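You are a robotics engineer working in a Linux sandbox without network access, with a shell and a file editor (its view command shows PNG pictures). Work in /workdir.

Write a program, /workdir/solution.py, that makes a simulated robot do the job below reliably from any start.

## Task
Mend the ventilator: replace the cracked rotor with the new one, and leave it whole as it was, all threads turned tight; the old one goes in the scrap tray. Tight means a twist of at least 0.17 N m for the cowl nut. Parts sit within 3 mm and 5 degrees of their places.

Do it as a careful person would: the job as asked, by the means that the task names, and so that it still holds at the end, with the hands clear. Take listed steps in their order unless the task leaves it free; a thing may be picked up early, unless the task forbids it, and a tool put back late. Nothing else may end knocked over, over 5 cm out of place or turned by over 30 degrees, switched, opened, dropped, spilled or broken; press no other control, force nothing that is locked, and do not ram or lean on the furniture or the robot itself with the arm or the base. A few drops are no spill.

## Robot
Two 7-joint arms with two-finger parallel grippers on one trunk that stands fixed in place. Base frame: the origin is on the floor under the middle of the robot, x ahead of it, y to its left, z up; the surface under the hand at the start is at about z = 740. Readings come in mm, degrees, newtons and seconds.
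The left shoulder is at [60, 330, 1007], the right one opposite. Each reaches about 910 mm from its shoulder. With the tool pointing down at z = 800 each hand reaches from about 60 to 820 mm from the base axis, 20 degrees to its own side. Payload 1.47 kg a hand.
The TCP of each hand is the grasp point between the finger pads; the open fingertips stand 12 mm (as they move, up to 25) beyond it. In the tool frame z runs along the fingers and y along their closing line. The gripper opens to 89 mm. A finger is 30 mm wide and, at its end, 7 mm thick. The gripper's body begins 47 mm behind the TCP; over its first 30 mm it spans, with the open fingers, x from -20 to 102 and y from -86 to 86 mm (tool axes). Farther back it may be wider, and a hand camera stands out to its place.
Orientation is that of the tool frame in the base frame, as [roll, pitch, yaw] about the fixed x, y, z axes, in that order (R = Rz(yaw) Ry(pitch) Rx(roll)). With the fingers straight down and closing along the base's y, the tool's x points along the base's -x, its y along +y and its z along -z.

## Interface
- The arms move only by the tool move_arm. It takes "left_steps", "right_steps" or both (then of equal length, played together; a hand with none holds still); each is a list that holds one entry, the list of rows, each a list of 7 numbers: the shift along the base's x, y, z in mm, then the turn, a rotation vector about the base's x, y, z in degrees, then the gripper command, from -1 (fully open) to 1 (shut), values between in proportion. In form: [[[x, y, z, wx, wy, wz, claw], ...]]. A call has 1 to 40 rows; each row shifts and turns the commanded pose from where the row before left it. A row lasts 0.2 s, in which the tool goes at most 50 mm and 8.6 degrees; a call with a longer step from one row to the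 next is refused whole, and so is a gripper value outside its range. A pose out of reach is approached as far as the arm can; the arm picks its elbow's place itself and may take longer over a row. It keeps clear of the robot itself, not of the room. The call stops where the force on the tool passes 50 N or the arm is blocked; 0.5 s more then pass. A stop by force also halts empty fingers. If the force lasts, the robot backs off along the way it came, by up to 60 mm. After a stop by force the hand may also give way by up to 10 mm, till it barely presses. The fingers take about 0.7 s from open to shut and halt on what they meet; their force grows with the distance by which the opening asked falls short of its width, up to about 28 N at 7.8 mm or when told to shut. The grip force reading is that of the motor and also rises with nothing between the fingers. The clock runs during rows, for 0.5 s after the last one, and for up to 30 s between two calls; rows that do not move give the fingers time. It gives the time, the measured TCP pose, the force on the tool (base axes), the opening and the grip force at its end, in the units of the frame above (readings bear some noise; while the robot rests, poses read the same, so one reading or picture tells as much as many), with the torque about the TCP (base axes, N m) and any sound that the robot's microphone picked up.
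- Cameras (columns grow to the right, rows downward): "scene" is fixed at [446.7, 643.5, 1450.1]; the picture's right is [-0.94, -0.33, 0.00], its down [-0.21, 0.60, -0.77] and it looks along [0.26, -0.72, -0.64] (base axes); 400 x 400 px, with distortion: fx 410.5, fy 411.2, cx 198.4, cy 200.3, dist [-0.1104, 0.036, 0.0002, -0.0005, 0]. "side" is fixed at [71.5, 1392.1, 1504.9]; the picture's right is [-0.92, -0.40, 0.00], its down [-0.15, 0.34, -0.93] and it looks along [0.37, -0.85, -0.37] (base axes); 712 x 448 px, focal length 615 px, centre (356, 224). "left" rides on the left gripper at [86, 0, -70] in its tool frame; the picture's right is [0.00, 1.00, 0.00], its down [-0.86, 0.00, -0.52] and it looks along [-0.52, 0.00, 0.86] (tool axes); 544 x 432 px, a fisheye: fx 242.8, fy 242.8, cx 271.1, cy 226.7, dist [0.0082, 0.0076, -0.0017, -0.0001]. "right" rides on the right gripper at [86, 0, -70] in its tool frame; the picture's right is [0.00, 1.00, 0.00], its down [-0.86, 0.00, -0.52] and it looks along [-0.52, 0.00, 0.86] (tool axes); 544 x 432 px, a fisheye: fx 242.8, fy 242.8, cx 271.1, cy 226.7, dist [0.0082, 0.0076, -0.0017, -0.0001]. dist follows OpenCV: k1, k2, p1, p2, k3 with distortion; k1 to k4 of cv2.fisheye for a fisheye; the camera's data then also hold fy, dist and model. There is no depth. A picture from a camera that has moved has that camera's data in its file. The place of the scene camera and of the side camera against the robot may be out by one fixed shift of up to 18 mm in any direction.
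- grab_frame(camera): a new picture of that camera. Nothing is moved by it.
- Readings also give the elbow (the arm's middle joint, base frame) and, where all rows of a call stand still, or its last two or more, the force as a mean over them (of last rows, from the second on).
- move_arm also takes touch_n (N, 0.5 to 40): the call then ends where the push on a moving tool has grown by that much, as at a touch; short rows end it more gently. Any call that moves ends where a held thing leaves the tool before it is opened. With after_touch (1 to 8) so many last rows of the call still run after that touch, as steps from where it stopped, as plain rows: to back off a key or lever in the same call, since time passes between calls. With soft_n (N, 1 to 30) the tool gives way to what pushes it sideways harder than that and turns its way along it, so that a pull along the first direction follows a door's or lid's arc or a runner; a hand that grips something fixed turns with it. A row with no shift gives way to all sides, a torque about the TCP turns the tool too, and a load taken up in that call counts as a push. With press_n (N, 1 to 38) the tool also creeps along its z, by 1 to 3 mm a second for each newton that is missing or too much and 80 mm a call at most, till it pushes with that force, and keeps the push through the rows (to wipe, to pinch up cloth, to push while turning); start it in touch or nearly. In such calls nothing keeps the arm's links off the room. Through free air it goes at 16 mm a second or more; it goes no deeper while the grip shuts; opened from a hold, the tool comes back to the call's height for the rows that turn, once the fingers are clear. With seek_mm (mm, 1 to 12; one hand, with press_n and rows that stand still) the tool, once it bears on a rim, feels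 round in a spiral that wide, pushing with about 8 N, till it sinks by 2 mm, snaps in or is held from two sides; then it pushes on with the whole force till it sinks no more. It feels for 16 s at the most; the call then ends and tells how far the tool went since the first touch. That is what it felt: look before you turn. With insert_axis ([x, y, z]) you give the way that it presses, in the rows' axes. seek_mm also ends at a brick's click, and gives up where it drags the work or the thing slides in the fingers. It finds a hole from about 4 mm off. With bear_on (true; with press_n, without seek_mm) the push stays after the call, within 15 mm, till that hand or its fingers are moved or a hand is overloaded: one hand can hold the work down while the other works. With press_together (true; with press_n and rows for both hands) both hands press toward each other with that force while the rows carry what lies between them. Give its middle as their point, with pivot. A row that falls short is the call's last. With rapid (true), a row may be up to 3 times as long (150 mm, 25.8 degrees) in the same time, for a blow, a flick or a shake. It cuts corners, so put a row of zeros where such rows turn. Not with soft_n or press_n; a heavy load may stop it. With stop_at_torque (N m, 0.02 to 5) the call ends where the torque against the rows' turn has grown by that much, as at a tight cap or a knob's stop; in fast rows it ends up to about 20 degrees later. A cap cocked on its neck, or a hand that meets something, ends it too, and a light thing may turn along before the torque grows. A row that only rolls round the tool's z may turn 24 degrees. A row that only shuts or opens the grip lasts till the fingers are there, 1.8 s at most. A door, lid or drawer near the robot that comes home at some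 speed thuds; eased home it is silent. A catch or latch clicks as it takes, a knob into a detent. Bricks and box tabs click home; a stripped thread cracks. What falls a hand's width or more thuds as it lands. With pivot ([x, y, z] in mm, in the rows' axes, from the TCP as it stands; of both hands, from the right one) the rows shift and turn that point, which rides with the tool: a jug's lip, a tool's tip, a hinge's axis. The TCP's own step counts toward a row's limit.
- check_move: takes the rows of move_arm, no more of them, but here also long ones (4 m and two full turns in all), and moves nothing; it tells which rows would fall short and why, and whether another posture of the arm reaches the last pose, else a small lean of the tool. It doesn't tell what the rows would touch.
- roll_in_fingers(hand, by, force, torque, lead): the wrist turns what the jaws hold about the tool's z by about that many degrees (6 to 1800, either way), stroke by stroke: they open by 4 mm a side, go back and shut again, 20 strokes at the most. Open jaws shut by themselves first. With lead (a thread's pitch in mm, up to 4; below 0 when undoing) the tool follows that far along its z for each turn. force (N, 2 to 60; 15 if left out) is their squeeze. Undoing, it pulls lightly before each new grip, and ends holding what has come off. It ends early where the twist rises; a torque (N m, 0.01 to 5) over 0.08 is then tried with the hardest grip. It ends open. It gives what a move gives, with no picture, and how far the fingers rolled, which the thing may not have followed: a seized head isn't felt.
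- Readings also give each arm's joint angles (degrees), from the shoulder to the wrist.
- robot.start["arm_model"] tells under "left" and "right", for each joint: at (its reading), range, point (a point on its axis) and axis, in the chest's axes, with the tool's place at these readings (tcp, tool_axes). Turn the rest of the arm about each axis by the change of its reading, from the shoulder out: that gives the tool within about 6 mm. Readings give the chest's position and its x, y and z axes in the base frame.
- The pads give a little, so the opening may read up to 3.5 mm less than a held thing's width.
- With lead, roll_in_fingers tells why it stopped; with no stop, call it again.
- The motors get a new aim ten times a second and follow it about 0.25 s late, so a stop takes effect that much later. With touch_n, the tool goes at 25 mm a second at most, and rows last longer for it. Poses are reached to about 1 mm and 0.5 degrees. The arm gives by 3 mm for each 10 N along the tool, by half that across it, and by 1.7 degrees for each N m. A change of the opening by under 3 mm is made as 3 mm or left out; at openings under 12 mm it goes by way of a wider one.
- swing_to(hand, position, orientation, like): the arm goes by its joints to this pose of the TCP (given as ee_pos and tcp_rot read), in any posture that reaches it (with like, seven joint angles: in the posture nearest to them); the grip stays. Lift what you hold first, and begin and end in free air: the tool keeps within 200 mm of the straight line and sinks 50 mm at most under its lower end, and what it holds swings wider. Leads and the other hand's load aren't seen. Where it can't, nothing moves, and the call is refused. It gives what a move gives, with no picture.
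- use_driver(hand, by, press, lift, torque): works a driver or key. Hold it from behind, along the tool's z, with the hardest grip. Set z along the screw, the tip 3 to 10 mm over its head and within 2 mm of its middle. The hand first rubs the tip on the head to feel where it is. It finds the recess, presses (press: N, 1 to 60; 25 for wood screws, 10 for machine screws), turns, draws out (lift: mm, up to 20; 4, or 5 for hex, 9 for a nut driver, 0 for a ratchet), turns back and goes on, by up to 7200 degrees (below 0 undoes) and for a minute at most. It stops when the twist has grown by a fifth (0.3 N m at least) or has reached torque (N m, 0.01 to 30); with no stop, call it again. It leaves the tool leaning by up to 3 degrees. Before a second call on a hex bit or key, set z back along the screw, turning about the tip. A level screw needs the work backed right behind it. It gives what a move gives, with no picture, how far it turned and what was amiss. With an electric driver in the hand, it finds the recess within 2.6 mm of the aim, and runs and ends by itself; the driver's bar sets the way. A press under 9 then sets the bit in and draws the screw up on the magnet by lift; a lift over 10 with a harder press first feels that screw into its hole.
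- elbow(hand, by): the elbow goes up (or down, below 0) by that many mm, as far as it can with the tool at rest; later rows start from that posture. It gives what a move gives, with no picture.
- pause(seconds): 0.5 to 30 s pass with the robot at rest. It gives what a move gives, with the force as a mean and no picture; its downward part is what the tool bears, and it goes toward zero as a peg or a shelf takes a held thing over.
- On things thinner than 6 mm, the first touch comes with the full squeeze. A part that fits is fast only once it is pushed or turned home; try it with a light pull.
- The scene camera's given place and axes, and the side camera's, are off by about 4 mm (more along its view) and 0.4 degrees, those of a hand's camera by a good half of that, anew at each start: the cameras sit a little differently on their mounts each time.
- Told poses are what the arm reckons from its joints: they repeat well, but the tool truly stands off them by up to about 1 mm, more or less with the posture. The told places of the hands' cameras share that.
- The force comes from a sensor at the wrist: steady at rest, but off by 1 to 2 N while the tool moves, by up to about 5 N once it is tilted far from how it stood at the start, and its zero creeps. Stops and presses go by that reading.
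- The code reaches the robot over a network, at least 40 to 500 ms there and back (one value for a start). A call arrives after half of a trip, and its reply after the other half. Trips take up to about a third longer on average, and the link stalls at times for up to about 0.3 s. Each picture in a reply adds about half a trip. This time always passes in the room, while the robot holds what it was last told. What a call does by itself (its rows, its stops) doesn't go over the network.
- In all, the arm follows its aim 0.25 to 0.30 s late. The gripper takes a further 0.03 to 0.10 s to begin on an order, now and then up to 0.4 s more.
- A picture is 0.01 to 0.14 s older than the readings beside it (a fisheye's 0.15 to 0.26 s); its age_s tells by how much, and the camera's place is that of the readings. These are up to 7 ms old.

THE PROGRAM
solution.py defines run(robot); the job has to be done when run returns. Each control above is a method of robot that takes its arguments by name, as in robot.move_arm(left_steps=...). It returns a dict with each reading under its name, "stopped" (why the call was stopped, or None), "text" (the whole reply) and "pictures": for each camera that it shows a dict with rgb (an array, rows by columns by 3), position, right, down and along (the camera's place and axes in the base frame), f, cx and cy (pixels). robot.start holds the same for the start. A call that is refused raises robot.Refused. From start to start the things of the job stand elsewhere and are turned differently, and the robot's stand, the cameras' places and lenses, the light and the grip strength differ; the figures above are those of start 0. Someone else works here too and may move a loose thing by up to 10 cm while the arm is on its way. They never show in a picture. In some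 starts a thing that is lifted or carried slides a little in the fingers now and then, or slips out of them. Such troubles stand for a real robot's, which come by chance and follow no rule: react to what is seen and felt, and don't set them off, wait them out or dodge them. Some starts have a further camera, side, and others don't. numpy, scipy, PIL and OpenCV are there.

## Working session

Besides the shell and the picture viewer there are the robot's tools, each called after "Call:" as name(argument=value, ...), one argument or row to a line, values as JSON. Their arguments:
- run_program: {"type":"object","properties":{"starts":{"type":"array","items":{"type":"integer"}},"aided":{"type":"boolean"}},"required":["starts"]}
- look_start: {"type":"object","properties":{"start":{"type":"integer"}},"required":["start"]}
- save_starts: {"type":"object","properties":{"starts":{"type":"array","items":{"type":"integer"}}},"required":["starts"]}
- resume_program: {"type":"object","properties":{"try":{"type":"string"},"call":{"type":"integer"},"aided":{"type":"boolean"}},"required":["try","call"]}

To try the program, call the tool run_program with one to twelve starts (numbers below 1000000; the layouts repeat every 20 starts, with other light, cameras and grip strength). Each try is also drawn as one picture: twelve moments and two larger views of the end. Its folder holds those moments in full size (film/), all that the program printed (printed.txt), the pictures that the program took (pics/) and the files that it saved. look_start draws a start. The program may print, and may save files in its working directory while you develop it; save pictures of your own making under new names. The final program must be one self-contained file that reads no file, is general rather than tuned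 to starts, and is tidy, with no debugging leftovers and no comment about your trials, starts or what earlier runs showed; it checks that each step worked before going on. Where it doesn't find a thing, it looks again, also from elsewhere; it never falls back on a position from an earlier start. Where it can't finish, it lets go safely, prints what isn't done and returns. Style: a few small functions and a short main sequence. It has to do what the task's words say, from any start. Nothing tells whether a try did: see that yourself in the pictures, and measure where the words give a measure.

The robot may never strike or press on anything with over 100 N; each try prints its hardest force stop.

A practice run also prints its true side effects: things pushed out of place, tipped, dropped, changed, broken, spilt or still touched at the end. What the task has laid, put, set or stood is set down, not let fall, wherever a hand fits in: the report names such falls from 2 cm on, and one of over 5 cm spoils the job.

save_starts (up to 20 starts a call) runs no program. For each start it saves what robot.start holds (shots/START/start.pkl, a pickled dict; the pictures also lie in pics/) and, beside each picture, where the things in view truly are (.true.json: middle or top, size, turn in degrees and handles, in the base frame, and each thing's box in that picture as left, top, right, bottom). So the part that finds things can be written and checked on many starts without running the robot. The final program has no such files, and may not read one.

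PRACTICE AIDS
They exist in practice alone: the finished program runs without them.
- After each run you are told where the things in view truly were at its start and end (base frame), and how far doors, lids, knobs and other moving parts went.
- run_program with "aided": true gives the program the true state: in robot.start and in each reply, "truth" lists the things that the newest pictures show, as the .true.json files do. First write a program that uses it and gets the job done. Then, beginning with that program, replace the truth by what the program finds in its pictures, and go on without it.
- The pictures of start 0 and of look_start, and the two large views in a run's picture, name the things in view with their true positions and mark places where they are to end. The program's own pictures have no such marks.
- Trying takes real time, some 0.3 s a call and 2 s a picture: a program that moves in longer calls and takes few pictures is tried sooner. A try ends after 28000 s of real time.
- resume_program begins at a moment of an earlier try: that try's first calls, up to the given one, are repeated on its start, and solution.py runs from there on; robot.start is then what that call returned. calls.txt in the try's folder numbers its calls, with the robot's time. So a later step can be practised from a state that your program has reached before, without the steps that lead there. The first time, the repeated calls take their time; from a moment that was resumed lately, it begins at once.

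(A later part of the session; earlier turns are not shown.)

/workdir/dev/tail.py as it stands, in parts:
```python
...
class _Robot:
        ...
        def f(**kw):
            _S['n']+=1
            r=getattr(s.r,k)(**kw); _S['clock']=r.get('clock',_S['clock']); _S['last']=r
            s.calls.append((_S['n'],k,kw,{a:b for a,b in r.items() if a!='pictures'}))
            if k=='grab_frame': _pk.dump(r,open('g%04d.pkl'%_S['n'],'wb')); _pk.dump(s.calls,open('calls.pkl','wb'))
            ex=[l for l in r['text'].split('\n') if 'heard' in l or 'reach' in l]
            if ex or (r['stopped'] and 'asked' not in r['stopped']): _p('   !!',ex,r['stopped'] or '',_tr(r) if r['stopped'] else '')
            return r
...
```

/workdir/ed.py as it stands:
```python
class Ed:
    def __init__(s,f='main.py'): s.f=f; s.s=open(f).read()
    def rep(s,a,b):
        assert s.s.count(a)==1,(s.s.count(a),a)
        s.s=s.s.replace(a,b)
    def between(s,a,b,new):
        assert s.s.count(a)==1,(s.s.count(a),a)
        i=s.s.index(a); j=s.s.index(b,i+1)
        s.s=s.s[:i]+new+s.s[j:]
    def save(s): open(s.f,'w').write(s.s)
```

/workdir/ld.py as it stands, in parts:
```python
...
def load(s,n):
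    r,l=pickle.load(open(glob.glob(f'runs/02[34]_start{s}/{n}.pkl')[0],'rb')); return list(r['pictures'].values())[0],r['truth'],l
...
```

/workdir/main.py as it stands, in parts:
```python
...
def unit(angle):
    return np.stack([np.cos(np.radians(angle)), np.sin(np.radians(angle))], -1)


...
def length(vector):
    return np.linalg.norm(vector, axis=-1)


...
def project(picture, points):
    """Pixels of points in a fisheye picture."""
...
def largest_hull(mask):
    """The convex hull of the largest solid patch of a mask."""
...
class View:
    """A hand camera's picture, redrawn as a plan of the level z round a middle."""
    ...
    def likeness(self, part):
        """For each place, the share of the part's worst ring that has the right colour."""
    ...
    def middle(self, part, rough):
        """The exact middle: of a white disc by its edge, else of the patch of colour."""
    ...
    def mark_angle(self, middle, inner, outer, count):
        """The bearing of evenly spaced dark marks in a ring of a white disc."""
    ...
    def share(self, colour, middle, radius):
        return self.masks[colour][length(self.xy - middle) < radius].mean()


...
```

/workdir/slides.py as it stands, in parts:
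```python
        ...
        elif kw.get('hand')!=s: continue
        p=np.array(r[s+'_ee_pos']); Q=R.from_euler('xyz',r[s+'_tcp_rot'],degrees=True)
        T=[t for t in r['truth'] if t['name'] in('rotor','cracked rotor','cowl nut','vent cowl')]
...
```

Call:
run_program(
  starts=[180,181,182,183,184,185,186,187,188,189,190,191],
  aided=true,
)

```text
start 180: the program ran to its end; ended at 1122 s after 630 calls; force stops 0; side effects: none; picture: runs/031_start180/film.png
truly, at the start (base frame, mm): vent base middle [623.0, 43.0, 771.0], turned -109.0 degrees; fly screen middle [623.0, 43.0, 768.0], turned -109.0 degrees; vent cowl middle [623.0, 43.0, 795.0], turned -109.0 degrees; rotor middle [576.0, -215.0, 751.0], turned 24.0 degrees; cowl nut middle [644.0, 104.0, 803.0], turned -109.0 degrees; cowl nut middle [602.0, -18.0, 803.0], turned -109.0 degrees; scrap top [745.0, -210.0, 744.0], turned -90.0 degrees
truly, at the end (base frame, mm): vent base middle [621.0, 44.0, 771.0], turned -108.0 degrees; fly screen middle [621.0, 45.0, 768.0], turned -108.0 degrees; vent cowl middle [621.0, 43.0, 795.0], turned -108.0 degrees; rotor middle [620.0, 44.0, 777.0], turned -1.0 degrees; cowl nut middle [601.0, -17.0, 803.0], turned -117.0 degrees; cowl nut middle [641.0, 104.0, 803.0], turned -115.0 degrees; cracked rotor middle [745.0, -209.0, 755.0], turned -67.0 degrees; scrap top [745.0, -210.0, 744.0], turned -90.0 degrees

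start 181: the program ran to its end; ended at 1014 s after 576 calls; force stops 0; side effects: none; picture: runs/031_start181/film.png
truly, at the start (base frame, mm): vent base middle [538.0, 156.0, 771.0], turned -62.0 degrees; fly screen middle [538.0, 156.0, 768.0], turned -62.0 degrees; vent cowl middle [538.0, 156.0, 795.0], turned -62.0 degrees; rotor middle [548.0, -162.0, 751.0], turned -36.0 degrees; cowl nut middle [508.0, 212.0, 803.0], turned -62.0 degrees; cowl nut middle [569.0, 100.0, 803.0], turned -62.0 degrees; scrap top [695.0, -210.0, 744.0], turned -90.0 degrees; scrap tray middle [695.0, -210.0, 757.0], turned -90.0 degrees
truly, at the end (base frame, mm): vent base middle [537.0, 154.0, 771.0], turned -62.0 degrees; fly screen middle [536.0, 155.0, 768.0], turned -62.0 degrees; vent cowl middle [537.0, 155.0, 795.0], turned -61.0 degrees; rotor middle [536.0, 155.0, 777.0], turned -17.0 degrees; cowl nut middle [567.0, 98.0, 803.0], turned -80.0 degrees; cowl nut middle [507.0, 211.0, 803.0], turned -72.0 degrees; cracked rotor middle [698.0, -210.0, 755.0], turned -55.0 degrees; scrap top [695.0, -210.0, 744.0], turned -90.0 degrees

start 182: the program ran to its end; ended at 1078 s after 630 calls; force stops 0; side effects: none; picture: runs/031_start182/film.png
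truly, at the start (base frame, mm): vent base middle [542.0, 186.0, 771.0], turned -138.0 degrees; fly screen middle [542.0, 186.0, 768.0], turned -138.0 degrees; vent cowl middle [542.0, 186.0, 795.0], turned -138.0 degrees; rotor middle [566.0, -20.0, 751.0], turned -91.0 degrees; cowl nut middle [590.0, 229.0, 803.0], turned -138.0 degrees; cowl nut middle [495.0, 144.0, 803.0], turned -138.0 degrees; scrap top [645.0, -210.0, 744.0], turned -90.0 degrees; scrap tray middle [645.0, -210.0, 757.0], turned -90.0 degrees
truly, at the end (base frame, mm): vent base middle [542.0, 188.0, 771.0], turned -138.0 degrees; fly screen middle [542.0, 189.0, 768.0], turned -139.0 degrees; vent cowl middle [542.0, 187.0, 795.0], turned -138.0 degrees; rotor middle [543.0, 188.0, 777.0], turned -158.0 degrees; cowl nut middle [495.0, 145.0, 803.0], turned -158.0 degrees; cowl nut middle [590.0, 230.0, 803.0], turned -147.0 degrees; cracked rotor middle [647.0, -210.0, 755.0], turned -55.0 degrees; scrap top [645.0, -210.0, 744.0], turned -90.0 degrees; scrap tray middle [645.0, -210.0, 757.0], turned -90.0 degrees
601 put the ventilator back as it stood: the ventilator shows its cowl and 1 nuts
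608 put the ventilator back as it stood: the ventilator shows its cowl and 1 nuts
615 put the ventilator back as it stood: the ventilator shows its cowl and 1 nuts
622 put the ventilator back as it stood: the ventilator shows its cowl and 1 nuts
Not done: put the ventilator back as it stood

start 183: the program ran to its end; ended at 1081 s after 599 calls; force stops 0; side effects: none; picture: runs/031_start183/film.png
truly, at the start (base frame, mm): vent base middle [460.0, 295.0, 771.0], turned -84.0 degrees; fly screen middle [460.0, 295.0, 768.0], turned -84.0 degrees; vent cowl middle [460.0, 295.0, 795.0], turned -84.0 degrees; rotor middle [431.0, 62.0, 751.0], turned -22.0 degrees; cowl nut middle [454.0, 358.0, 803.0], turned -84.0 degrees; cowl nut middle [467.0, 231.0, 803.0], turned -84.0 degrees; scrap top [607.0, 13.0, 744.0], turned 32.0 degrees; scrap tray middle [607.0, 13.0, 757.0], turned 32.0 degrees
truly, at the end (base frame, mm): vent base middle [458.0, 297.0, 771.0], turned -84.0 degrees; fly screen middle [457.0, 297.0, 768.0], turned -88.0 degrees; vent cowl middle [459.0, 296.0, 795.0], turned -84.0 degrees; rotor middle [457.0, 297.0, 777.0], turned -33.0 degrees; cowl nut middle [451.0, 360.0, 803.0], turned -97.0 degrees; cowl nut middle [465.0, 233.0, 803.0], turned -111.0 degrees; cracked rotor middle [607.0, 14.0, 755.0], turned -40.0 degrees; scrap top [607.0, 13.0, 744.0], turned 32.0 degrees
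314 put the cowl on: the fingers missed the cowl

start 184: the program ran to its end; ended at 1093 s after 605 calls; force stops 0; side effects: none; picture: runs/031_start184/film.png
truly, at the start (base frame, mm): vent base middle [539.0, 174.0, 771.0], turned -115.0 degrees; fly screen middle [539.0, 174.0, 768.0], turned -115.0 degrees; vent cowl middle [539.0, 174.0, 795.0], turned -115.0 degrees; rotor middle [394.0, -21.0, 751.0], turned -78.0 degrees; cowl nut middle [565.0, 233.0, 803.0], turned -115.0 degrees; cowl nut middle [512.0, 116.0, 803.0], turned -115.0 degrees; scrap top [595.0, -160.0, 744.0], turned -90.0 degrees; scrap tray middle [595.0, -160.0, 757.0], turned -90.0 degrees
truly, at the end (base frame, mm): vent base middle [537.0, 176.0, 771.0], turned -115.0 degrees; fly screen middle [538.0, 177.0, 768.0], turned -115.0 degrees; vent cowl middle [537.0, 176.0, 795.0], turned -115.0 degrees; rotor middle [538.0, 177.0, 777.0], turned -107.0 degrees; cowl nut middle [511.0, 118.0, 803.0], turned -121.0 degrees; cowl nut middle [564.0, 235.0, 803.0], turned -139.0 degrees; cracked rotor middle [599.0, -161.0, 755.0], turned -56.0 degrees; scrap top [595.0, -160.0, 744.0], turned -90.0 degrees

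start 185: the program ran to its end; ended at 1270 s after 581 calls; force stops 0; side effects: none; picture: runs/031_start185/film.png
truly, at the start (base frame, mm): vent base middle [622.0, 249.0, 771.0], turned -86.0 degrees; fly screen middle [622.0, 249.0, 768.0], turned -86.0 degrees; vent cowl middle [622.0, 249.0, 795.0], turned -86.0 degrees; rotor middle [402.0, 104.0, 751.0], turned 132.0 degrees; cowl nut middle [617.0, 313.0, 803.0], turned -86.0 degrees; cowl nut middle [626.0, 186.0, 803.0], turned -86.0 degrees; scrap top [595.0, -160.0, 744.0], turned -90.0 degrees; scrap tray middle [595.0, -160.0, 757.0], turned -90.0 degrees
truly, at the end (base frame, mm): vent base middle [626.0, 248.0, 771.0], turned -86.0 degrees; fly screen middle [627.0, 248.0, 768.0], turned -86.0 degrees; vent cowl middle [625.0, 248.0, 795.0], turned -86.0 degrees; rotor middle [627.0, 247.0, 777.0], turned 137.0 degrees; cowl nut middle [631.0, 184.0, 803.0], turned -95.0 degrees; cowl nut middle [621.0, 311.0, 803.0], turned -95.0 degrees; cracked rotor middle [596.0, -159.0, 755.0], turned -63.0 degrees; scrap top [595.0, -160.0, 744.0], turned -90.0 degrees

start 186: the program ran to its end; ended at 1077 s after 613 calls; force stops 0; side effects: none; picture: runs/031_start186/film.png
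truly, at the start (base frame, mm): vent base middle [573.0, 138.0, 771.0], turned -101.0 degrees; fly screen middle [573.0, 138.0, 768.0], turned -101.0 degrees; vent cowl middle [573.0, 138.0, 795.0], turned -101.0 degrees; rotor middle [678.0, -29.0, 751.0], turned 80.0 degrees; cowl nut middle [585.0, 201.0, 803.0], turned -101.0 degrees; cowl nut middle [561.0, 75.0, 803.0], turned -101.0 degrees; scrap top [510.0, -162.0, 744.0], turned -167.0 degrees; scrap tray middle [510.0, -162.0, 757.0], turned -167.0 degrees
truly, at the end (base frame, mm): vent base middle [572.0, 135.0, 771.0], turned -101.0 degrees; fly screen middle [571.0, 137.0, 768.0], turned -101.0 degrees; vent cowl middle [572.0, 136.0, 795.0], turned -100.0 degrees; rotor middle [571.0, 134.0, 777.0], turned 53.0 degrees; cowl nut middle [560.0, 72.0, 803.0], turned -101.0 degrees; cowl nut middle [584.0, 198.0, 803.0], turned -129.0 degrees; cracked rotor middle [509.0, -161.0, 755.0], turned -57.0 degrees; scrap top [510.0, -162.0, 744.0], turned -167.0 degrees; scrap tray middle [510.0, -162.0, 757.0], turned -167.0 degrees

start 187: the program ran to its end; ended at 1066 s after 577 calls; force stops 0; side effects: none; picture: runs/031_start187/film.png
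truly, at the start (base frame, mm): vent base middle [523.0, 172.0, 771.0], turned -89.0 degrees; fly screen middle [523.0, 172.0, 768.0], turned -89.0 degrees; vent cowl middle [523.0, 172.0, 795.0], turned -89.0 degrees; rotor middle [315.0, -182.0, 751.0], turned 148.0 degrees; cowl nut middle [522.0, 236.0, 803.0], turned -89.0 degrees; cowl nut middle [524.0, 108.0, 803.0], turned -89.0 degrees; scrap top [493.0, -87.0, 744.0], turned 118.0 degrees; scrap tray middle [493.0, -87.0, 757.0], turned 118.0 degrees; vent leaflet middle [779.0, 231.0, 873.0], turned -105.0 degrees
truly, at the end (base frame, mm): vent base middle [521.0, 176.0, 771.0], turned -89.0 degrees; fly screen middle [522.0, 176.0, 768.0], turned -92.0 degrees; vent cowl middle [522.0, 175.0, 795.0], turned -90.0 degrees; rotor middle [522.0, 176.0, 777.0], turned 159.0 degrees; cowl nut middle [521.0, 240.0, 803.0], turned -103.0 degrees; cowl nut middle [522.0, 112.0, 803.0], turned -118.0 degrees; cracked rotor middle [492.0, -87.0, 755.0], turned -55.0 degrees; scrap top [494.0, -87.0, 744.0], turned 118.0 degrees

start 188: the program ran to its end; ended at 1235 s after 670 calls; force stops 0; side effects: none; picture: runs/031_start188/film.png
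truly, at the start (base frame, mm): vent base middle [523.0, 249.0, 771.0], turned -136.0 degrees; fly screen middle [523.0, 249.0, 768.0], turned -136.0 degrees; vent cowl middle [523.0, 249.0, 795.0], turned -136.0 degrees; rotor middle [469.0, -9.0, 751.0], turned 15.0 degrees; cowl nut middle [569.0, 294.0, 803.0], turned -136.0 degrees; cowl nut middle [477.0, 205.0, 803.0], turned -136.0 degrees; scrap top [595.0, -160.0, 744.0], turned -90.0 degrees; scrap tray middle [595.0, -160.0, 757.0], turned -90.0 degrees; vent leaflet middle [803.0, 293.0, 873.0], turned -90.0 degrees
truly, at the end (base frame, mm): vent base middle [522.0, 247.0, 771.0], turned -136.0 degrees; fly screen middle [522.0, 247.0, 768.0], turned -136.0 degrees; vent cowl middle [522.0, 247.0, 795.0], turned -137.0 degrees; rotor middle [521.0, 248.0, 777.0], turned -41.0 degrees; cowl nut middle [569.0, 292.0, 803.0], turned -140.0 degrees; cowl nut middle [476.0, 203.0, 803.0], turned -164.0 degrees; cracked rotor middle [595.0, -160.0, 755.0], turned -52.0 degrees; scrap top [595.0, -160.0, 744.0], turned -90.0 degrees
344 press the new rotor on: the new rotor slipped out of the fingers
384 put the cowl on: the fingers missed the cowl

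start 189: the program ran to its end; ended at 1199 s after 608 calls; force stops 0; side effects: none; picture: runs/031_start189/film.png
truly, at the start (base frame, mm): vent base middle [637.0, 221.0, 771.0], turned -108.0 degrees; fly screen middle [637.0, 221.0, 768.0], turned -108.0 degrees; vent cowl middle [637.0, 221.0, 795.0], turned -108.0 degrees; rotor middle [475.0, 7.0, 751.0], turned -118.0 degrees; cowl nut middle [657.0, 282.0, 803.0], turned -108.0 degrees; cowl nut middle [618.0, 160.0, 803.0], turned -108.0 degrees; scrap top [695.0, -110.0, 744.0], turned -90.0 degrees; scrap tray middle [695.0, -110.0, 757.0], turned -90.0 degrees
truly, at the end (base frame, mm): vent base middle [638.0, 223.0, 771.0], turned -108.0 degrees; fly screen middle [638.0, 223.0, 768.0], turned -108.0 degrees; vent cowl middle [638.0, 222.0, 795.0], turned -108.0 degrees; rotor middle [639.0, 224.0, 777.0], turned -137.0 degrees; cowl nut middle [619.0, 162.0, 803.0], turned -120.0 degrees; cowl nut middle [658.0, 284.0, 803.0], turned -113.0 degrees; cracked rotor middle [695.0, -108.0, 755.0], turned -56.0 degrees; scrap top [695.0, -110.0, 744.0], turned -90.0 degrees

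start 190: the program ran to its end; ended at 1163 s after 609 calls; force stops 0; side effects: none; picture: runs/031_start190/film.png
truly, at the start (base frame, mm): vent base middle [637.0, 180.0, 771.0], turned -11.0 degrees; fly screen middle [637.0, 180.0, 768.0], turned -11.0 degrees; vent cowl middle [637.0, 180.0, 795.0], turned -11.0 degrees; rotor middle [670.0, -20.0, 751.0], turned 118.0 degrees; cowl nut middle [574.0, 192.0, 803.0], turned -11.0 degrees; cowl nut middle [700.0, 168.0, 803.0], turned -11.0 degrees; scrap top [745.0, -210.0, 744.0], turned -90.0 degrees; scrap tray middle [745.0, -210.0, 757.0], turned -90.0 degrees
truly, at the end (base frame, mm): vent base middle [639.0, 179.0, 771.0], turned -12.0 degrees; fly screen middle [640.0, 179.0, 768.0], turned -14.0 degrees; vent cowl middle [639.0, 179.0, 795.0], turned -13.0 degrees; rotor middle [640.0, 178.0, 777.0], turned 131.0 degrees; cowl nut middle [702.0, 166.0, 803.0], turned -15.0 degrees; cowl nut middle [576.0, 192.0, 803.0], turned -31.0 degrees; cracked rotor middle [743.0, -209.0, 755.0], turned -56.0 degrees; scrap top [745.0, -210.0, 744.0], turned -90.0 degrees

start 191: the program ran to its end; ended at 1194 s after 576 calls; force stops 0; side effects: none; picture: runs/031_start191/film.png
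truly, at the start (base frame, mm): vent base middle [442.0, 226.0, 771.0], turned -103.0 degrees; fly screen middle [442.0, 226.0, 768.0], turned -103.0 degrees; vent cowl middle [442.0, 226.0, 795.0], turned -103.0 degrees; rotor middle [614.0, 121.0, 751.0], turned -78.0 degrees; cowl nut middle [456.0, 289.0, 803.0], turned -103.0 degrees; cowl nut middle [428.0, 164.0, 803.0], turned -103.0 degrees; scrap top [595.0, -60.0, 744.0], turned -90.0 degrees; scrap tray middle [595.0, -60.0, 757.0], turned -90.0 degrees; vent leaflet middle [872.0, 179.0, 873.0], turned -87.0 degrees
truly, at the end (base frame, mm): vent base middle [441.0, 225.0, 771.0], turned -103.0 degrees; fly screen middle [441.0, 224.0, 768.0], turned -102.0 degrees; vent cowl middle [440.0, 225.0, 795.0], turned -103.0 degrees; rotor middle [441.0, 226.0, 777.0], turned -123.0 degrees; cowl nut middle [426.0, 162.0, 803.0], turned -132.0 degrees; cowl nut middle [455.0, 287.0, 803.0], turned -120.0 degrees; cracked rotor middle [595.0, -60.0, 755.0], turned -52.0 degrees; scrap top [595.0, -60.0, 744.0], turned -90.0 degrees
```

```bash
cd /workdir && ls runs/031_start182 | tr '\n' ' '; tail -25 runs/031_start182/log.txt | cut -c1-170; cat > nutshare.py <<'EOF'
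import sys,glob,pickle,numpy as np,cv2
import main as M
d=sys.argv[1]; n=int(sys.argv[2])
r=pickle.load(open(f'runs/{d}/g{n:04d}.pkl','rb'))
name=list(r['pictures'])[0]; p=dict(r['pictures'][name]); p['rgb']=np.float32(p['rgb'])
c=[t for t in r['truth'] if t['name']=='vent cowl'][0]
v=M.View(p,np.array(c['centre'][:2]),M.COWL_SEAT+20,half=(120,120))
im=np.clip(v.rgb,0,255).astype(np.uint8)
m=np.zeros_like(im); 
for k,col in dict(white=(255,255,255),dark=(0,200,0),tan=(200,200,0),blue=(0,0,255),red=(255,0,0),wood=(120,70,30)).items(): m[v.masks[k]]=col
cv2.imwrite('dev/_v.png',cv2.resize(np.hstack([im,m]),None,fx=2.5,fy=2.5,interpolation=cv2.INTER_NEAREST)[...,::-1])
for t in r['truth']:
    if t['name']=='cowl nut':
        xy=np.array(t['centre'][:2]); print(xy,v.share('dark',xy,13), v.rgb[M.length(v.xy-xy)<8].mean(0))
EOF
```

```text
calls.pkl calls.txt film film.png g0008.pkl g0010.pkl g0011.pkl g0013.pkl g0030.pkl g0031.pkl g0033.pkl g0035.pkl g0036.pkl g0045.pkl g0046.pkl g0056.pkl g0057.pkl g0078.pkl g0079.pkl g0127.pkl g0128.pkl g0175.pkl g0176.pkl g0178.pkl g0180.pkl g0181.pkl g0197.pkl g0199.pkl g0201.pkl g0203.pkl g0204.pkl g0243.pkl g0244.pkl g0246.pkl g0248.pkl g0249.pkl g0254.pkl g0256.pkl g0270.pkl g0275.pkl g0277.pkl g0278.pkl g0280.pkl g0302.pkl g0303.pkl g0326.pkl g0328.pkl g0329.pkl g0331.pkl g0365.pkl g0367.pkl g0369.pkl g0371.pkl g0372.pkl g0374.pkl g0396.pkl g0397.pkl g0399.pkl g0422.pkl g0423.pkl g0432.pkl g0433.pkl g0493.pkl g0494.pkl g0551.pkl g0552.pkl g0585.pkl g0587.pkl g0588.pkl g0600.pkl g0601.pkl g0603.pkl g0605.pkl g0606.pkl g0607.pkl g0608.pkl g0610.pkl g0612.pkl g0613.pkl g0614.pkl g0615.pkl g0617.pkl g0619.pkl g0620.pkl g0621.pkl g0622.pkl g0624.pkl g0626.pkl g0627.pkl log.txt pics printed.txt solution.py 596 1049   roll -88 False yaw 75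 push 0.7 twist 0.00 [542.17 186.94 799.1 ]
601 1054   locate cowl [542.12 187.32] 0.87
601 1054   vent [542.12 187.32] 41.4 cowl [1] base [542, 188, 771] y-138; fly screen [542, 189, 768] y-139; cowl [542, 187, 795] y-138; rotor [543, 188, 777] y-158; nut [
601 1054 TROUBLE the ventilator shows its cowl and 1 nuts ['attempt:1030', 'put_vent_back:951', 'expect:534'] base [542, 188, 771] y-138; fly screen [542, 189, 768] y-139
601 1054 == put the ventilator back as it stood
606 1058   locate cowl [542.49 187.36] 0.87
606 1058   vent [542.49 187.36] 41.4 cowl [1] base [542, 188, 771] y-138; fly screen [542, 189, 768] y-139; cowl [542, 187, 795] y-138; rotor [543, 188, 777] y-158; nut [
608 1058   locate cowl [542.36 187.38] 0.87
608 1058   vent [542.36 187.38] 41.5 cowl [1] base [542, 188, 771] y-138; fly screen [542, 189, 768] y-139; cowl [542, 187, 795] y-138; rotor [543, 188, 777] y-158; nut [
608 1058 TROUBLE the ventilator shows its cowl and 1 nuts ['attempt:1030', 'put_vent_back:951', 'expect:534'] base [542, 188, 771] y-138; fly screen [542, 189, 768] y-139
608 1058 == put the ventilator back as it stood
613 1063   locate cowl [542.32 187.42] 0.86
613 1063   vent [542.32 187.42] 41.4 cowl [1] base [542, 188, 771] y-138; fly screen [542, 189, 768] y-139; cowl [542, 187, 795] y-138; rotor [543, 188, 777] y-158; nut [
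615 1063   locate cowl [542.27 187.52] 0.86
615 1063   vent [542.27 187.52] 41.5 cowl [1] base [542, 188, 771] y-138; fly screen [542, 189, 768] y-139; cowl [542, 187, 795] y-138; rotor [543, 188, 777] y-158; nut [
615 1063 TROUBLE the ventilator shows its cowl and 1 nuts ['attempt:1030', 'put_vent_back:951', 'expect:534'] base [542, 188, 771] y-138; fly screen [542, 189, 768] y-139
615 1063 == put the ventilator back as it stood
620 1068   locate cowl [542.13 187.22] 0.87
620 1068   vent [542.13 187.22] 41.4 cowl [1] base [542, 188, 771] y-138; fly screen [542, 189, 768] y-139; cowl [542, 187, 795] y-138; rotor [543, 188, 777] y-158; nut [
622 1068   locate cowl [542.14 187.18] 0.87
622 1068   vent [542.14 187.18] 41.4 cowl [1] base [542, 188, 771] y-138; fly screen [542, 189, 768] y-139; cowl [542, 187, 795] y-138; rotor [543, 188, 777] y-158; nut [
622 1068 TROUBLE the ventilator shows its cowl and 1 nuts ['attempt:1030', 'put_vent_back:951', 'expect:534'] base [542, 188, 771] y-138; fly screen [542, 189, 768] y-139
622 1068 == clear the hands
627 1073   locate cowl [542.01 187.45] 0.89
627 1073   vent [542.01 187.45] 41.4 cowl [1] base [542, 188, 771] y-138; fly screen [542, 189, 768] y-139; cowl [542, 187, 795] y-138; rotor [543, 188, 777] y-158; nut [
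```

```bash
cd /workdir && python3 nutshare.py 031_start182 601
```

```text
[495. 145.] 0.21470019342359767 [113.47487  107.976     99.991905]
[590. 230.] 0.8375241779497099 [28.341442 27.188734 27.132048]
```

View /workdir/dev/_v.png

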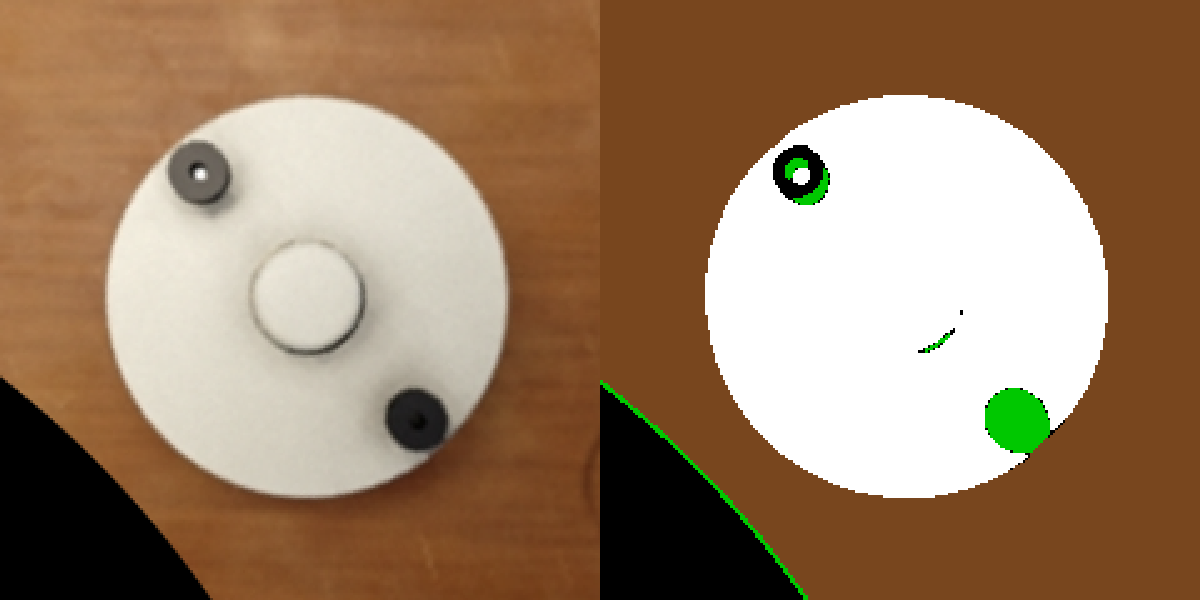

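```bash
cd /workdir && cat > nutstat.py <<'EOF'
import sys,glob,pickle,numpy as np,cv2
from multiprocessing import Pool
import main as M
def one(f):
    r=pickle.load(open(f,'rb')); out=[]
    if 'truth' not in r: return out
    name=list(r['pictures'])[0]; p=dict(r['pictures'][name]); p['rgb']=np.float32(p['rgb'])
    if name not in('left','right'): return out
    pos=np.array(p['position']); p['position']=pos
    cow=[t for t in r['truth'] if t['name']=='vent cowl']
    for t in r['truth']:
        if t['name']=='cowl nut':
            c=np.array(t['centre'],float)
            if M.length(c[:2]-pos[:2])>(120 if pos[2]<1150 else 500): continue
            try: v=M.View(p,c[:2],c[2]+7,half=(160,160),cell=2)
            except Exception: continue
            d=M.length(v.xy-c[:2]); g=v.rgb[...,1]
            top=np.median(g[(d>5)&(d<9)]); wood=np.median(g[v.masks['wood']])
            wh=np.median(g[v.masks['white']]) if v.masks['white'].sum()>500 else np.nan
            out.append((f,c[2],pos[2],top,top/wood,top/wh,*(c[:2]-pos[:2])))
    return out
fs=sorted(glob.glob('runs/02[5-9]*/g*.pkl')+glob.glob('runs/03*/g*.pkl'))
print(len(fs))
with Pool(4) as P: res=sum(P.map(one,fs,chunksize=20),[])
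pickle.dump(res,open('dev/nutstat.pkl','wb'))
res.sort(key=lambda r:-r[4])
seen={}
for r in res:
    k=(r[0].split('/')[1],r[1]>780)
    if k in seen: continue
    seen[k]=1
    if r[4]>0.6: print(r[0],*['%.2f'%x for x in r[1:]])
EOF
nproc; time python3 nutstat.py
```

```text
2
2655
runs/030_start177/g0008.pkl 803.00 1198.50 104.52 1.07 0.57 -37.60 -16.10
runs/028_start160/g0026.pkl 803.00 1199.10 98.59 1.05 0.49 -34.10 -19.90
runs/029_start160/g0026.pkl 803.00 1199.00 96.58 1.04 0.48 -34.10 -19.80
runs/026_start127/g0008.pkl 803.00 1199.10 95.12 0.99 0.51 -115.20 -12.70
runs/029_start142/g0166.pkl 803.00 1198.50 116.23 0.93 0.50 -63.50 12.60
runs/027_start142/g0390.pkl 747.00 1009.30 117.19 0.93 0.49 -71.50 -59.00
runs/027_start142/g0012.pkl 803.00 1055.20 116.57 0.93 0.56 -47.30 -42.30
runs/025_start132/g0121.pkl 803.00 1054.70 86.89 0.92 0.38 26.10 -60.00
runs/031_start186/g0008.pkl 803.00 1199.80 102.17 0.89 0.46 -78.00 -44.70
runs/030_start162/g0013.pkl 803.00 1055.60 126.89 0.89 0.52 -45.50 -45.20
runs/028_start156/g0026.pkl 803.00 1199.70 82.82 0.88 0.42 -79.30 -14.80
runs/031_start186/g0371.pkl 747.00 1009.30 92.72 0.88 0.38 -70.70 -59.80
runs/031_start182/g0601.pkl 803.00 1054.90 102.55 0.88 0.48 -47.40 -42.10
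runs/030_start162/g0228.pkl 747.00 1009.20 120.31 0.88 0.50 -50.10 -18.30
runs/028_start158/g0008.pkl 803.00 1199.70 71.54 0.87 0.38 -67.00 -15.30
runs/031_start181/g0570.pkl 803.00 1198.60 75.13 0.86 0.42 -71.90 -21.30
runs/027_start146/g0035.pkl 803.00 1198.80 78.73 0.86 0.42 -39.80 -39.00
runs/027_start141/g0025.pkl 803.00 1199.10 89.54 0.86 0.40 -66.40 -21.50
runs/031_start181/g0361.pkl 747.00 1008.30 57.68 0.85 0.35 -87.80 -31.40
runs/025_start121/g0009.pkl 803.00 1056.20 77.77 0.85 0.38 11.10 -46.20
runs/025_start120/g0009.pkl 803.00 1054.40 88.94 0.84 0.41 -20.40 -58.20
runs/031_start182/g0374.pkl 747.00 1009.10 90.21 0.84 0.40 -62.20 -66.30
runs/026_start139/g0020.pkl 803.00 1055.10 103.20 0.84 0.50 -36.30 -52.80
runs/028_start159/g0374.pkl 747.00 1009.70 95.94 0.84 0.40 -70.50 -61.90
runs/028_start155/g0610.pkl 803.00 1054.80 75.71 0.84 0.42 -8.60 -62.40
runs/025_start121/g0419.pkl 747.00 1009.00 85.78 0.84 0.36 0.20 -0.60
runs/027_start149/g0355.pkl 747.00 1009.20 78.10 0.84 0.55 -40.40 -82.80
runs/028_start150/g0408.pkl 809.00 1008.60 74.36 0.84 0.39 -49.10 -96.50
runs/031_start187/g0008.pkl 803.00 1199.70 76.70 0.84 0.41 -114.10 -12.80
runs/027_start146/g0362.pkl 747.00 1009.00 71.95 0.83 0.35 -79.30 -53.80
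runs/026_start135/g0008.pkl 803.00 1199.00 91.20 0.83 0.41 -88.70 52.00
runs/028_start153/g0593.pkl 803.00 1199.50 62.75 0.82 0.36 -51.00 -5.30
runs/030_start168/g0010.pkl 803.00 1055.40 101.83 0.82 0.46 -37.90 -51.60
runs/031_start190/g0370.pkl 747.00 1009.30 76.41 0.82 0.41 -51.80 -75.00
runs/029_start153/g0032.pkl 803.00 1199.40 68.29 0.82 0.36 -55.00 1.00
runs/030_start171/g0218.pkl 747.00 1009.50 90.57 0.81 0.42 -54.70 -28.40
runs/027_start147/g0393.pkl 747.00 1009.30 59.67 0.81 0.34 -76.00 -53.00
runs/029_start155/g0011.pkl 803.00 1055.80 72.71 0.80 0.40 3.10 -69.60
runs/028_start152/g0400.pkl 747.00 1009.10 99.49 0.80 0.41 -91.10 9.20
runs/031_start185/g0351.pkl 747.00 1008.70 98.69 0.80 0.47 -67.30 -66.60
runs/027_start151/g0012.pkl 803.00 1055.50 92.75 0.80 0.44 -15.00 -60.20
runs/028_start159/g0021.pkl 803.00 1054.90 96.47 0.80 0.44 -35.90 -53.70
runs/027_start147/g0008.pkl 803.00 1199.40 62.69 0.79 0.36 -115.60 -13.10
runs/026_start131/g0036.pkl 803.00 1055.90 74.91 0.79 0.36 -41.00 49.10
runs/030_start177/g0219.pkl 747.00 1008.20 98.81 0.79 0.47 -77.50 -87.60
runs/031_start190/g0011.pkl 803.00 1055.00 64.36 0.78 0.35 -55.20 4.90
runs/031_start183/g0377.pkl 809.00 1008.40 81.45 0.78 0.42 -32.00 -115.10
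runs/027_start150/g0010.pkl 803.00 1054.70 71.75 0.78 0.37 -52.80 8.80
runs/028_start154/g0588.pkl 803.00 1198.70 66.25 0.78 0.33 -86.70 76.30
runs/028_start152/g0046.pkl 803.00 1198.70 84.70 0.78 0.40 -30.10 15.10
runs/028_start165/g0372.pkl 747.00 1008.70 57.29 0.77 0.32 -96.70 -0.70
runs/027_start140/g0010.pkl 803.00 1054.40 61.23 0.77 0.34 -16.90 -67.70
runs/031_start188/g0666.pkl 803.00 1055.60 90.42 0.77 0.42 -45.60 -45.00
runs/027_start141/g0344.pkl 747.00 1009.90 63.47 0.77 0.31 -89.40 -27.50
runs/027_start145/g0368.pkl 747.00 1009.80 72.51 0.76 0.48 -38.50 -51.50
runs/027_start151/g0357.pkl 747.00 1009.00 80.01 0.76 0.43 -1.10 -2.40
runs/030_start171/g0056.pkl 804.00 1054.70 75.89 0.75 0.36 -40.00 49.80
runs/027_start148/g0515.pkl 803.00 1198.90 64.85 0.75 0.34 -157.40 81.60
runs/026_start123/g0012.pkl 803.00 1055.50 102.97 0.74 0.44 8.30 -67.80
runs/028_start157/g0395.pkl 809.00 1007.50 95.83 0.74 0.40 -71.40 -90.70
runs/031_start189/g0363.pkl 747.00 1009.50 94.15 0.73 0.45 -53.80 -75.00
runs/027_start148/g0341.pkl 747.00 1009.10 61.93 0.73 0.29 -63.90 -66.00
runs/025_start125/g0042.pkl 803.00 1055.60 66.48 0.73 0.32 -41.00 47.40
runs/027_start144/g0353.pkl 747.00 1009.00 60.08 0.73 0.29 -74.90 -61.30
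runs/025_start120/g0274.pkl 747.00 1014.80 64.93 0.72 0.38 -47.40 -83.60
runs/030_start168/g0257.pkl 747.00 1009.40 91.14 0.72 0.36 0.10 -1.00
runs/031_start184/g0008.pkl 803.00 1199.40 56.78 0.71 0.33 -126.70 -4.70
runs/028_start158/g0330.pkl 747.00 1018.20 61.78 0.71 0.36 -35.90 -113.60
runs/028_start160/g0382.pkl 747.00 1009.60 57.27 0.71 0.31 -92.50 14.00
runs/028_start156/g0355.pkl 747.00 1009.50 65.34 0.71 0.34 -2.80 -0.50
runs/031_start180/g0596.pkl 803.00 1198.80 66.88 0.71 0.31 -41.30 -22.30
runs/029_start148/g0008.pkl 803.00 1199.90 59.54 0.71 0.32 -161.20 84.60
runs/031_start180/g0386.pkl 747.00 1009.20 57.46 0.71 0.31 -72.00 -58.40
runs/031_start183/g0353.pkl 747.00 1008.70 62.31 0.70 0.31 -9.70 5.20
runs/031_start184/g0359.pkl 747.00 1009.60 57.29 0.69 0.33 -74.30 -57.20
runs/031_start191/g0568.pkl 803.00 1055.10 71.19 0.69 0.36 -14.30 -64.20
runs/028_start155/g0399.pkl 747.00 1009.30 54.09 0.69 0.33 -0.50 0.10
runs/027_start144/g0027.pkl 803.00 1199.20 57.93 0.68 0.29 -70.50 -0.20
runs/029_start144/g0008.pkl 803.00 1199.10 57.05 0.68 0.31 -126.60 -4.50
runs/031_start191/g0336.pkl 747.00 1009.30 64.71 0.67 0.29 -90.10 -18.60
runs/027_start150/g0178.pkl 747.00 1199.50 62.42 0.66 0.29 -149.40 99.90
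runs/027_start149/g0008.pkl 803.00 1198.70 66.07 0.66 0.35 -21.20 39.80
runs/027_start143/g0012.pkl 803.00 1055.40 71.69 0.65 0.33 6.00 -65.80
runs/028_start150/g0379.pkl 747.00 1009.70 50.94 0.64 0.27 0.40 -0.20
runs/031_start188/g0422.pkl 747.00 1008.40 62.33 0.64 0.41 -2.50 0.40
runs/031_start189/g0011.pkl 803.00 1055.20 77.41 0.64 0.34 -16.10 -62.80
runs/029_start160/g0705.pkl 747.00 1198.60 47.36 0.64 0.27 -11.20 67.80
runs/027_start140/g0252.pkl 747.00 1199.10 49.96 0.62 0.29 -142.50 7.90
real	0m8.040s
user	0m12.960s
sys	0m2.148s
```

```bash
cd /workdir && cp main.py dev/main_v4b.py && python3 - <<'EOF'
from ed import Ed
e=Ed()
e.between('''    cast = np.median(tint[pale])''','''             "tan": (hue''','''    cast, white = np.median([tint[pale], light[pale]], 1) if pale.mean() > 0.01 else (0, 2)
    tint = (tint - cast) / (1 - cast)
    grey = abs(tint) < 0.3
    masks = {"white": grey & (light > 1.1),
             "dark": (grey | (abs(cold) < 0.22)) & (light < 0.66 * white) & (green > 4),
''')
e.save()
EOF
cat > visreg.py <<'EOF'
"""regression of the vision on saved pictures: python3 visreg.py module"""
import sys,glob,pickle,numpy as np,importlib.util
from multiprocessing import Pool
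spec=importlib.util.spec_from_file_location('M',sys.argv[1]); M=importlib.util.module_from_spec(spec); spec.loader.exec_module(M)
def one(f):
    r=pickle.load(open(f,'rb')); out=[]
    if not r.get('truth'): return out
    name=list(r['pictures'])[0]; p=dict(r['pictures'][name]); p['rgb']=np.float32(p['rgb'])
    if name not in('left','right'): return out
    pos=np.array(p['position']); p['position']=pos
    T=lambda n:[t for t in r['truth'] if t['name']==n]
    nuts=[np.array(t['centre'],float) for t in T('cowl nut')]
    if pos[2]>1150:
        from scipy.spatial.transform import Rotation as R
        place=np.array(r[name+'_ee_pos'])+R.from_euler('xyz',r[name+'_tcp_rot'],degrees=True).apply(M.FINGERTIPS)
        c,row=map(int,M.project(p,place)); p['rgb'][row-27:,c-32:c+32]=0
        v=M.View(p,(540,0),750,half=(320,800),cell=2.5); tb=M.largest_hull(v.masks['table']); v.masks={k:m&tb for k,m in v.masks.items()}
        L=v.likeness(M.NUT); far=np.ones(L.shape,bool)
        for n in nuts:
            d=M.length(v.xy-n[:2]); far&=d>40
            if n[2]<750: out.append(('survey nut',L[d<15].max(),f))
        if len(nuts)==2: out.append(('-survey false nut',L[far].max(),f))
        return out
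    for n in nuts:
        if n[2]<750 and M.length(n[:2]-pos[:2])<110 and pos[2]<1015:
            v=M.View(p,pos[:2],750); L=v.likeness(M.NUT); d=M.length(v.xy-n[:2])
            out.append(('close nut',L[d<15].max(),f))
            if L[d<15].max()>0.3 and M.length(n[:2]-pos[:2])<15: out.append(('-close nut err',M.length(v.middle(M.NUT,n[:2])-n[:2]),f))
    b=T('vent base'); c=T('vent cowl')
    if b and M.length(np.array(b[0]['centre'][:2])-pos[:2])<15:
        B=np.array(b[0]['centre'],float); on=c and M.length(np.array(c[0]['centre'][:2])-B[:2])<10
        LB=M.View(p,pos[:2],M.FLANGE_TOP).likeness(M.BASE).max()
        out.append(('-base when cowl on' if on else 'base',LB,f))
        if on:
            v=M.View(p,pos[:2],M.COWL_SEAT+20); out.append(('cowl',v.likeness(M.COWL).max(),f))
            m=v.middle(M.COWL,B[:2]); a=v.mark_angle(m,60,72,2)
            for e in (1,-1):
                s=m+e*64*M.unit(a); has=any(M.length(n[:2]-s)<15 for n in nuts)
                out.append(('nut on stud' if has else '-bare stud',v.share('dark',s,13),f))
    return out
fs=sorted(glob.glob('runs/02[5-9]*/g*.pkl')+glob.glob('runs/03*/g*.pkl'))
with Pool(2) as P: res=sum(P.map(one,fs,chunksize=20),[])
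for k in sorted({r[0] for r in res}):
    x=sorted([r for r in res if r[0]==k],key=lambda r:r[1]*(-1 if k[0]=='-' else 1))
    print(k,len(x),'median %.2f'%np.median([r[1] for r in x]),' '.join('%.2f(%s)'%(r[1],r[2][5:-4].replace('_start','s')) for r in x[:5]))
EOF
time python3 visreg.py dev/main_v4b.py; python3 visreg.py main.py
```

```text
multiprocessing.pool.RemoteTraceback: 
"""
Traceback (most recent call last):
  File "/workdir/visreg.py", line 15, in one
    place=np.array(r[name+'_ee_pos'])+R.from_euler('xyz',r[name+'_tcp_rot'],degrees=True).apply(M.FINGERTIPS)
                   ~^^^^^^^^^^^^^^^^
KeyError: 'left_ee_pos'
"""

The above exception was the direct cause of the following exception:

Traceback (most recent call last):
  File "/workdir/visreg.py", line 42, in <module>
    with Pool(2) as P: res=sum(P.map(one,fs,chunksize=20),[])
                               ~~~~~^^^^^^^^^^^^^^^^^^^^^
KeyError: 'left_ee_pos'

real	0m21.008s
user	0m35.799s
sys	0m5.283s
multiprocessing.pool.RemoteTraceback: 
"""
Traceback (most recent call last):
  File "/workdir/visreg.py", line 15, in one
    place=np.array(r[name+'_ee_pos'])+R.from_euler('xyz',r[name+'_tcp_rot'],degrees=True).apply(M.FINGERTIPS)
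                   ~^^^^^^^^^^^^^^^^
KeyError: 'left_ee_pos'
"""

The above exception was the direct cause of the following exception:

Traceback (most recent call last):
  File "/workdir/visreg.py", line 42, in <module>
    with Pool(2) as P: res=sum(P.map(one,fs,chunksize=20),[])
                               ~~~~~^^^^^^^^^^^^^^^^^^^^^
KeyError: 'left_ee_pos'
```

```bash
cd /workdir && python3 - <<'EOF'
from ed import Ed
e=Ed('visreg.py')
e.between("        from scipy.spatial","        c,row=","""        A=np.array([p['right'],p['down'],p['along']]); Tm=np.array([[0,1,0],[-.857,0,-.515],[-.515,0,.857]])
        place=pos+A.T@(Tm@(M.FINGERTIPS-M.CAMERA))
""")
e.save()
EOF
time python3 visreg.py dev/main_v4b.py 2>&1 | tail -12; python3 visreg.py main.py 2>&1 | tail -12
```

```text
The above exception was the direct cause of the following exception:

Traceback (most recent call last):
  File "/workdir/visreg.py", line 42, in <module>
    with Pool(2) as P: res=sum(P.map(one,fs,chunksize=20),[])
                               ~~~~~^^^^^^^^^^^^^^^^^^^^^
ValueError: zero-size array to reduction operation maximum which has no identity
The above exception was the direct cause of the following exception:

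Traceback (most recent call last):
  File "/workdir/visreg.py", line 42, in <module>
    with Pool(2) as P: res=sum(P.map(one,fs,chunksize=20),[])
                               ~~~~~^^^^^^^^^^^^^^^^^^^^^
ValueError: zero-size array to reduction operation maximum which has no identity
real	1m31.888s
user	2m31.455s
sys	0m29.621s
```

```bash
cd /workdir && sed -i "s/if n\[2\]<750: out/if 740<n[2]<750 and (d<15).any(): out/; s/if n\[2\]<750 and M/if 740<n[2]<750 and M/" visreg.py && export OMP_NUM_THREADS=1 OPENBLAS_NUM_THREADS=1; time python3 visreg.py dev/main_v4b.py 2>&1 | tail -12; python3 visreg.py main.py 2>&1 | tail -12
```

```text
-bare stud 682 median 0.00 0.04(031s185/g0173) 0.04(031s185/g0342) 0.03(028s152/g0391) 0.03(031s185/g0342) 0.03(031s185/g0344)
-base when cowl on 1241 median 0.05 0.07(031s181/g0414) 0.07(031s181/g0413) 0.07(031s181/g0524) 0.07(031s181/g0525) 0.07(031s181/g0052)
-close nut err 97 median 2.41 6.29(030s177/g0219) 5.58(030s177/g0207) 4.56(027s147/g0456) 4.42(027s147/g0393) 3.99(028s160/g0403)
-survey false nut 497 median 0.22 0.65(031s181/g0325) 0.64(031s181/g0356) 0.64(031s181/g0174) 0.60(031s181/g0241) 0.59(028s152/g0263)
base 429 median 0.84 0.67(028s156/g0181) 0.69(031s183/g0188) 0.70(031s180/g0196) 0.71(028s156/g0234) 0.71(028s156/g0235)
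close nut 152 median 0.98 0.38(027s141/g0344) 0.42(027s142/g0390) 0.44(031s182/g0374) 0.51(028s165/g0372) 0.60(028s159/g0374)
cowl 1241 median 0.84 0.71(031s185/g0342) 0.73(031s185/g0464) 0.73(031s185/g0465) 0.73(031s185/g0577) 0.73(031s185/g0572)
nut on stud 1800 median 0.80 0.16(030s162/g0013) 0.17(031s182/g0606) 0.17(031s182/g0607) 0.17(031s182/g0626) 0.18(031s182/g0615)
survey nut 570 median 0.77 0.09(030s168/g0243) 0.10(030s168/g0268) 0.10(030s168/g0267) 0.11(030s168/g0255) 0.12(030s168/g0295)
-bare stud 682 median 0.03 0.10(031s190/g0361) 0.08(028s159/g0365) 0.08(028s153/g0179) 0.08(031s188/g0413) 0.08(028s152/g0391)
-base when cowl on 1241 median 0.06 0.08(031s181/g0413) 0.08(031s181/g0414) 0.08(031s181/g0524) 0.07(031s181/g0525) 0.07(031s181/g0052)
-close nut err 97 median 2.41 6.29(030s177/g0219) 5.58(030s177/g0207) 4.65(027s147/g0456) 4.52(027s147/g0393) 3.99(028s160/g0403)
-survey false nut 497 median 0.28 0.65(028s165/g0251) 0.65(028s165/g0283) 0.65(031s181/g0325) 0.64(031s181/g0356) 0.64(031s181/g0174)
base 429 median 0.88 0.78(028s156/g0181) 0.78(031s183/g0188) 0.78(028s156/g0302) 0.78(028s156/g0303) 0.79(030s168/g0194)
close nut 152 median 0.98 0.69(028s163/g0324) 0.76(030s162/g0275) 0.87(028s154/g0385) 0.88(025s121/g0453) 0.89(025s121/g0453)
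cowl 1241 median 0.84 0.71(031s185/g0342) 0.73(031s185/g0464) 0.73(031s185/g0465) 0.73(031s185/g0577) 0.73(031s185/g0572)
nut on stud 1800 median 0.93 0.59(027s145/g0156) 0.59(027s145/g0146) 0.60(027s145/g0157) 0.80(027s151/g0508) 0.81(031s186/g0604)
survey nut 570 median 0.77 0.09(030s168/g0243) 0.10(030s168/g0268) 0.10(030s168/g0267) 0.11(030s168/g0255) 0.12(030s168/g0295)
real	1m23.455s
user	2m17.040s
sys	0m27.218s
```

```bash
cd /workdir && cat > svshow.py <<'EOF'
import sys,glob,pickle,numpy as np,cv2
import main as M
ims=[]
for a in sys.argv[1:]:
    d,n=a.split('/'); d=d.replace('s','_start')
    r=pickle.load(open(f'runs/{d}/{n}.pkl','rb'))
    name=list(r['pictures'])[0]; p=dict(r['pictures'][name]); p['rgb']=np.float32(p['rgb']); pos=p['position']=np.array(p['position'])
    A=np.array([p['right'],p['down'],p['along']]); Tm=np.array([[0,1,0],[-.857,0,-.515],[-.515,0,.857]])
    place=pos+A.T@(Tm@(M.FINGERTIPS-M.CAMERA))
    c,row=map(int,M.project(p,place)); p['rgb'][row-27:,c-32:c+32]=0
    v=M.View(p,(540,0),750,half=(320,800),cell=2.5); tb=M.largest_hull(v.masks['table']); v.masks={k:m&tb for k,m in v.masks.items()}
    im=np.clip(v.rgb,0,255).astype(np.uint8); m=np.zeros_like(im)
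    for k,col in dict(white=(255,255,255),dark=(0,200,0),tan=(200,200,0),blue=(0,0,255),red=(255,0,0),wood=(120,70,30)).items(): m[v.masks[k]]=col
    L=v.likeness(M.NUT); lab,k=M.ndimage.label(L>0.3)
    print(a,[t['centre'] for t in r['truth'] if t['name']=='cowl nut'])
    for pk in (M.ndimage.maximum_position(L,lab,range(1,k+1)) if k else []):
        print('  ',v.xy[pk],'%.2f'%L[pk]); cv2.circle(m,(int(pk[1]),int(pk[0])),12,(255,0,255),1)
    ims.append(np.hstack([im,m]))
cv2.imwrite('dev/_v.png',np.vstack(ims)[...,::-1])
EOF
python3 svshow.py 028s165/g0251 031s181/g0325 028s152/g0263 030s168/g0243
```

```text
028s165/g0251 [[567.0, 405.0, 747.0], [664.0, 409.0, 747.0]]
   [565. 405.] 0.81
   [612.5 317.5] 0.32
   [625. 260.] 0.65
   [612.5 307.5] 0.31
   [662.5 407.5] 0.82
   [662.5 275. ] 0.30
031s181/g0325 [[436.0, 281.0, 747.0], [522.0, 311.0, 747.0]]
   [372.5 155. ] 0.65
   [440.  282.5] 0.81
   [525.  312.5] 0.83
028s152/g0263 [[632.0, 224.0, 747.0], [540.0, 235.0, 747.0]]
   [420.    2.5] 0.59
   [540.  237.5] 0.73
   [630.  227.5] 0.75
030s168/g0243 [[304.0, 382.0, 747.0], [304.0, 205.0, 747.0]]
   [310.  382.5] 0.67
```

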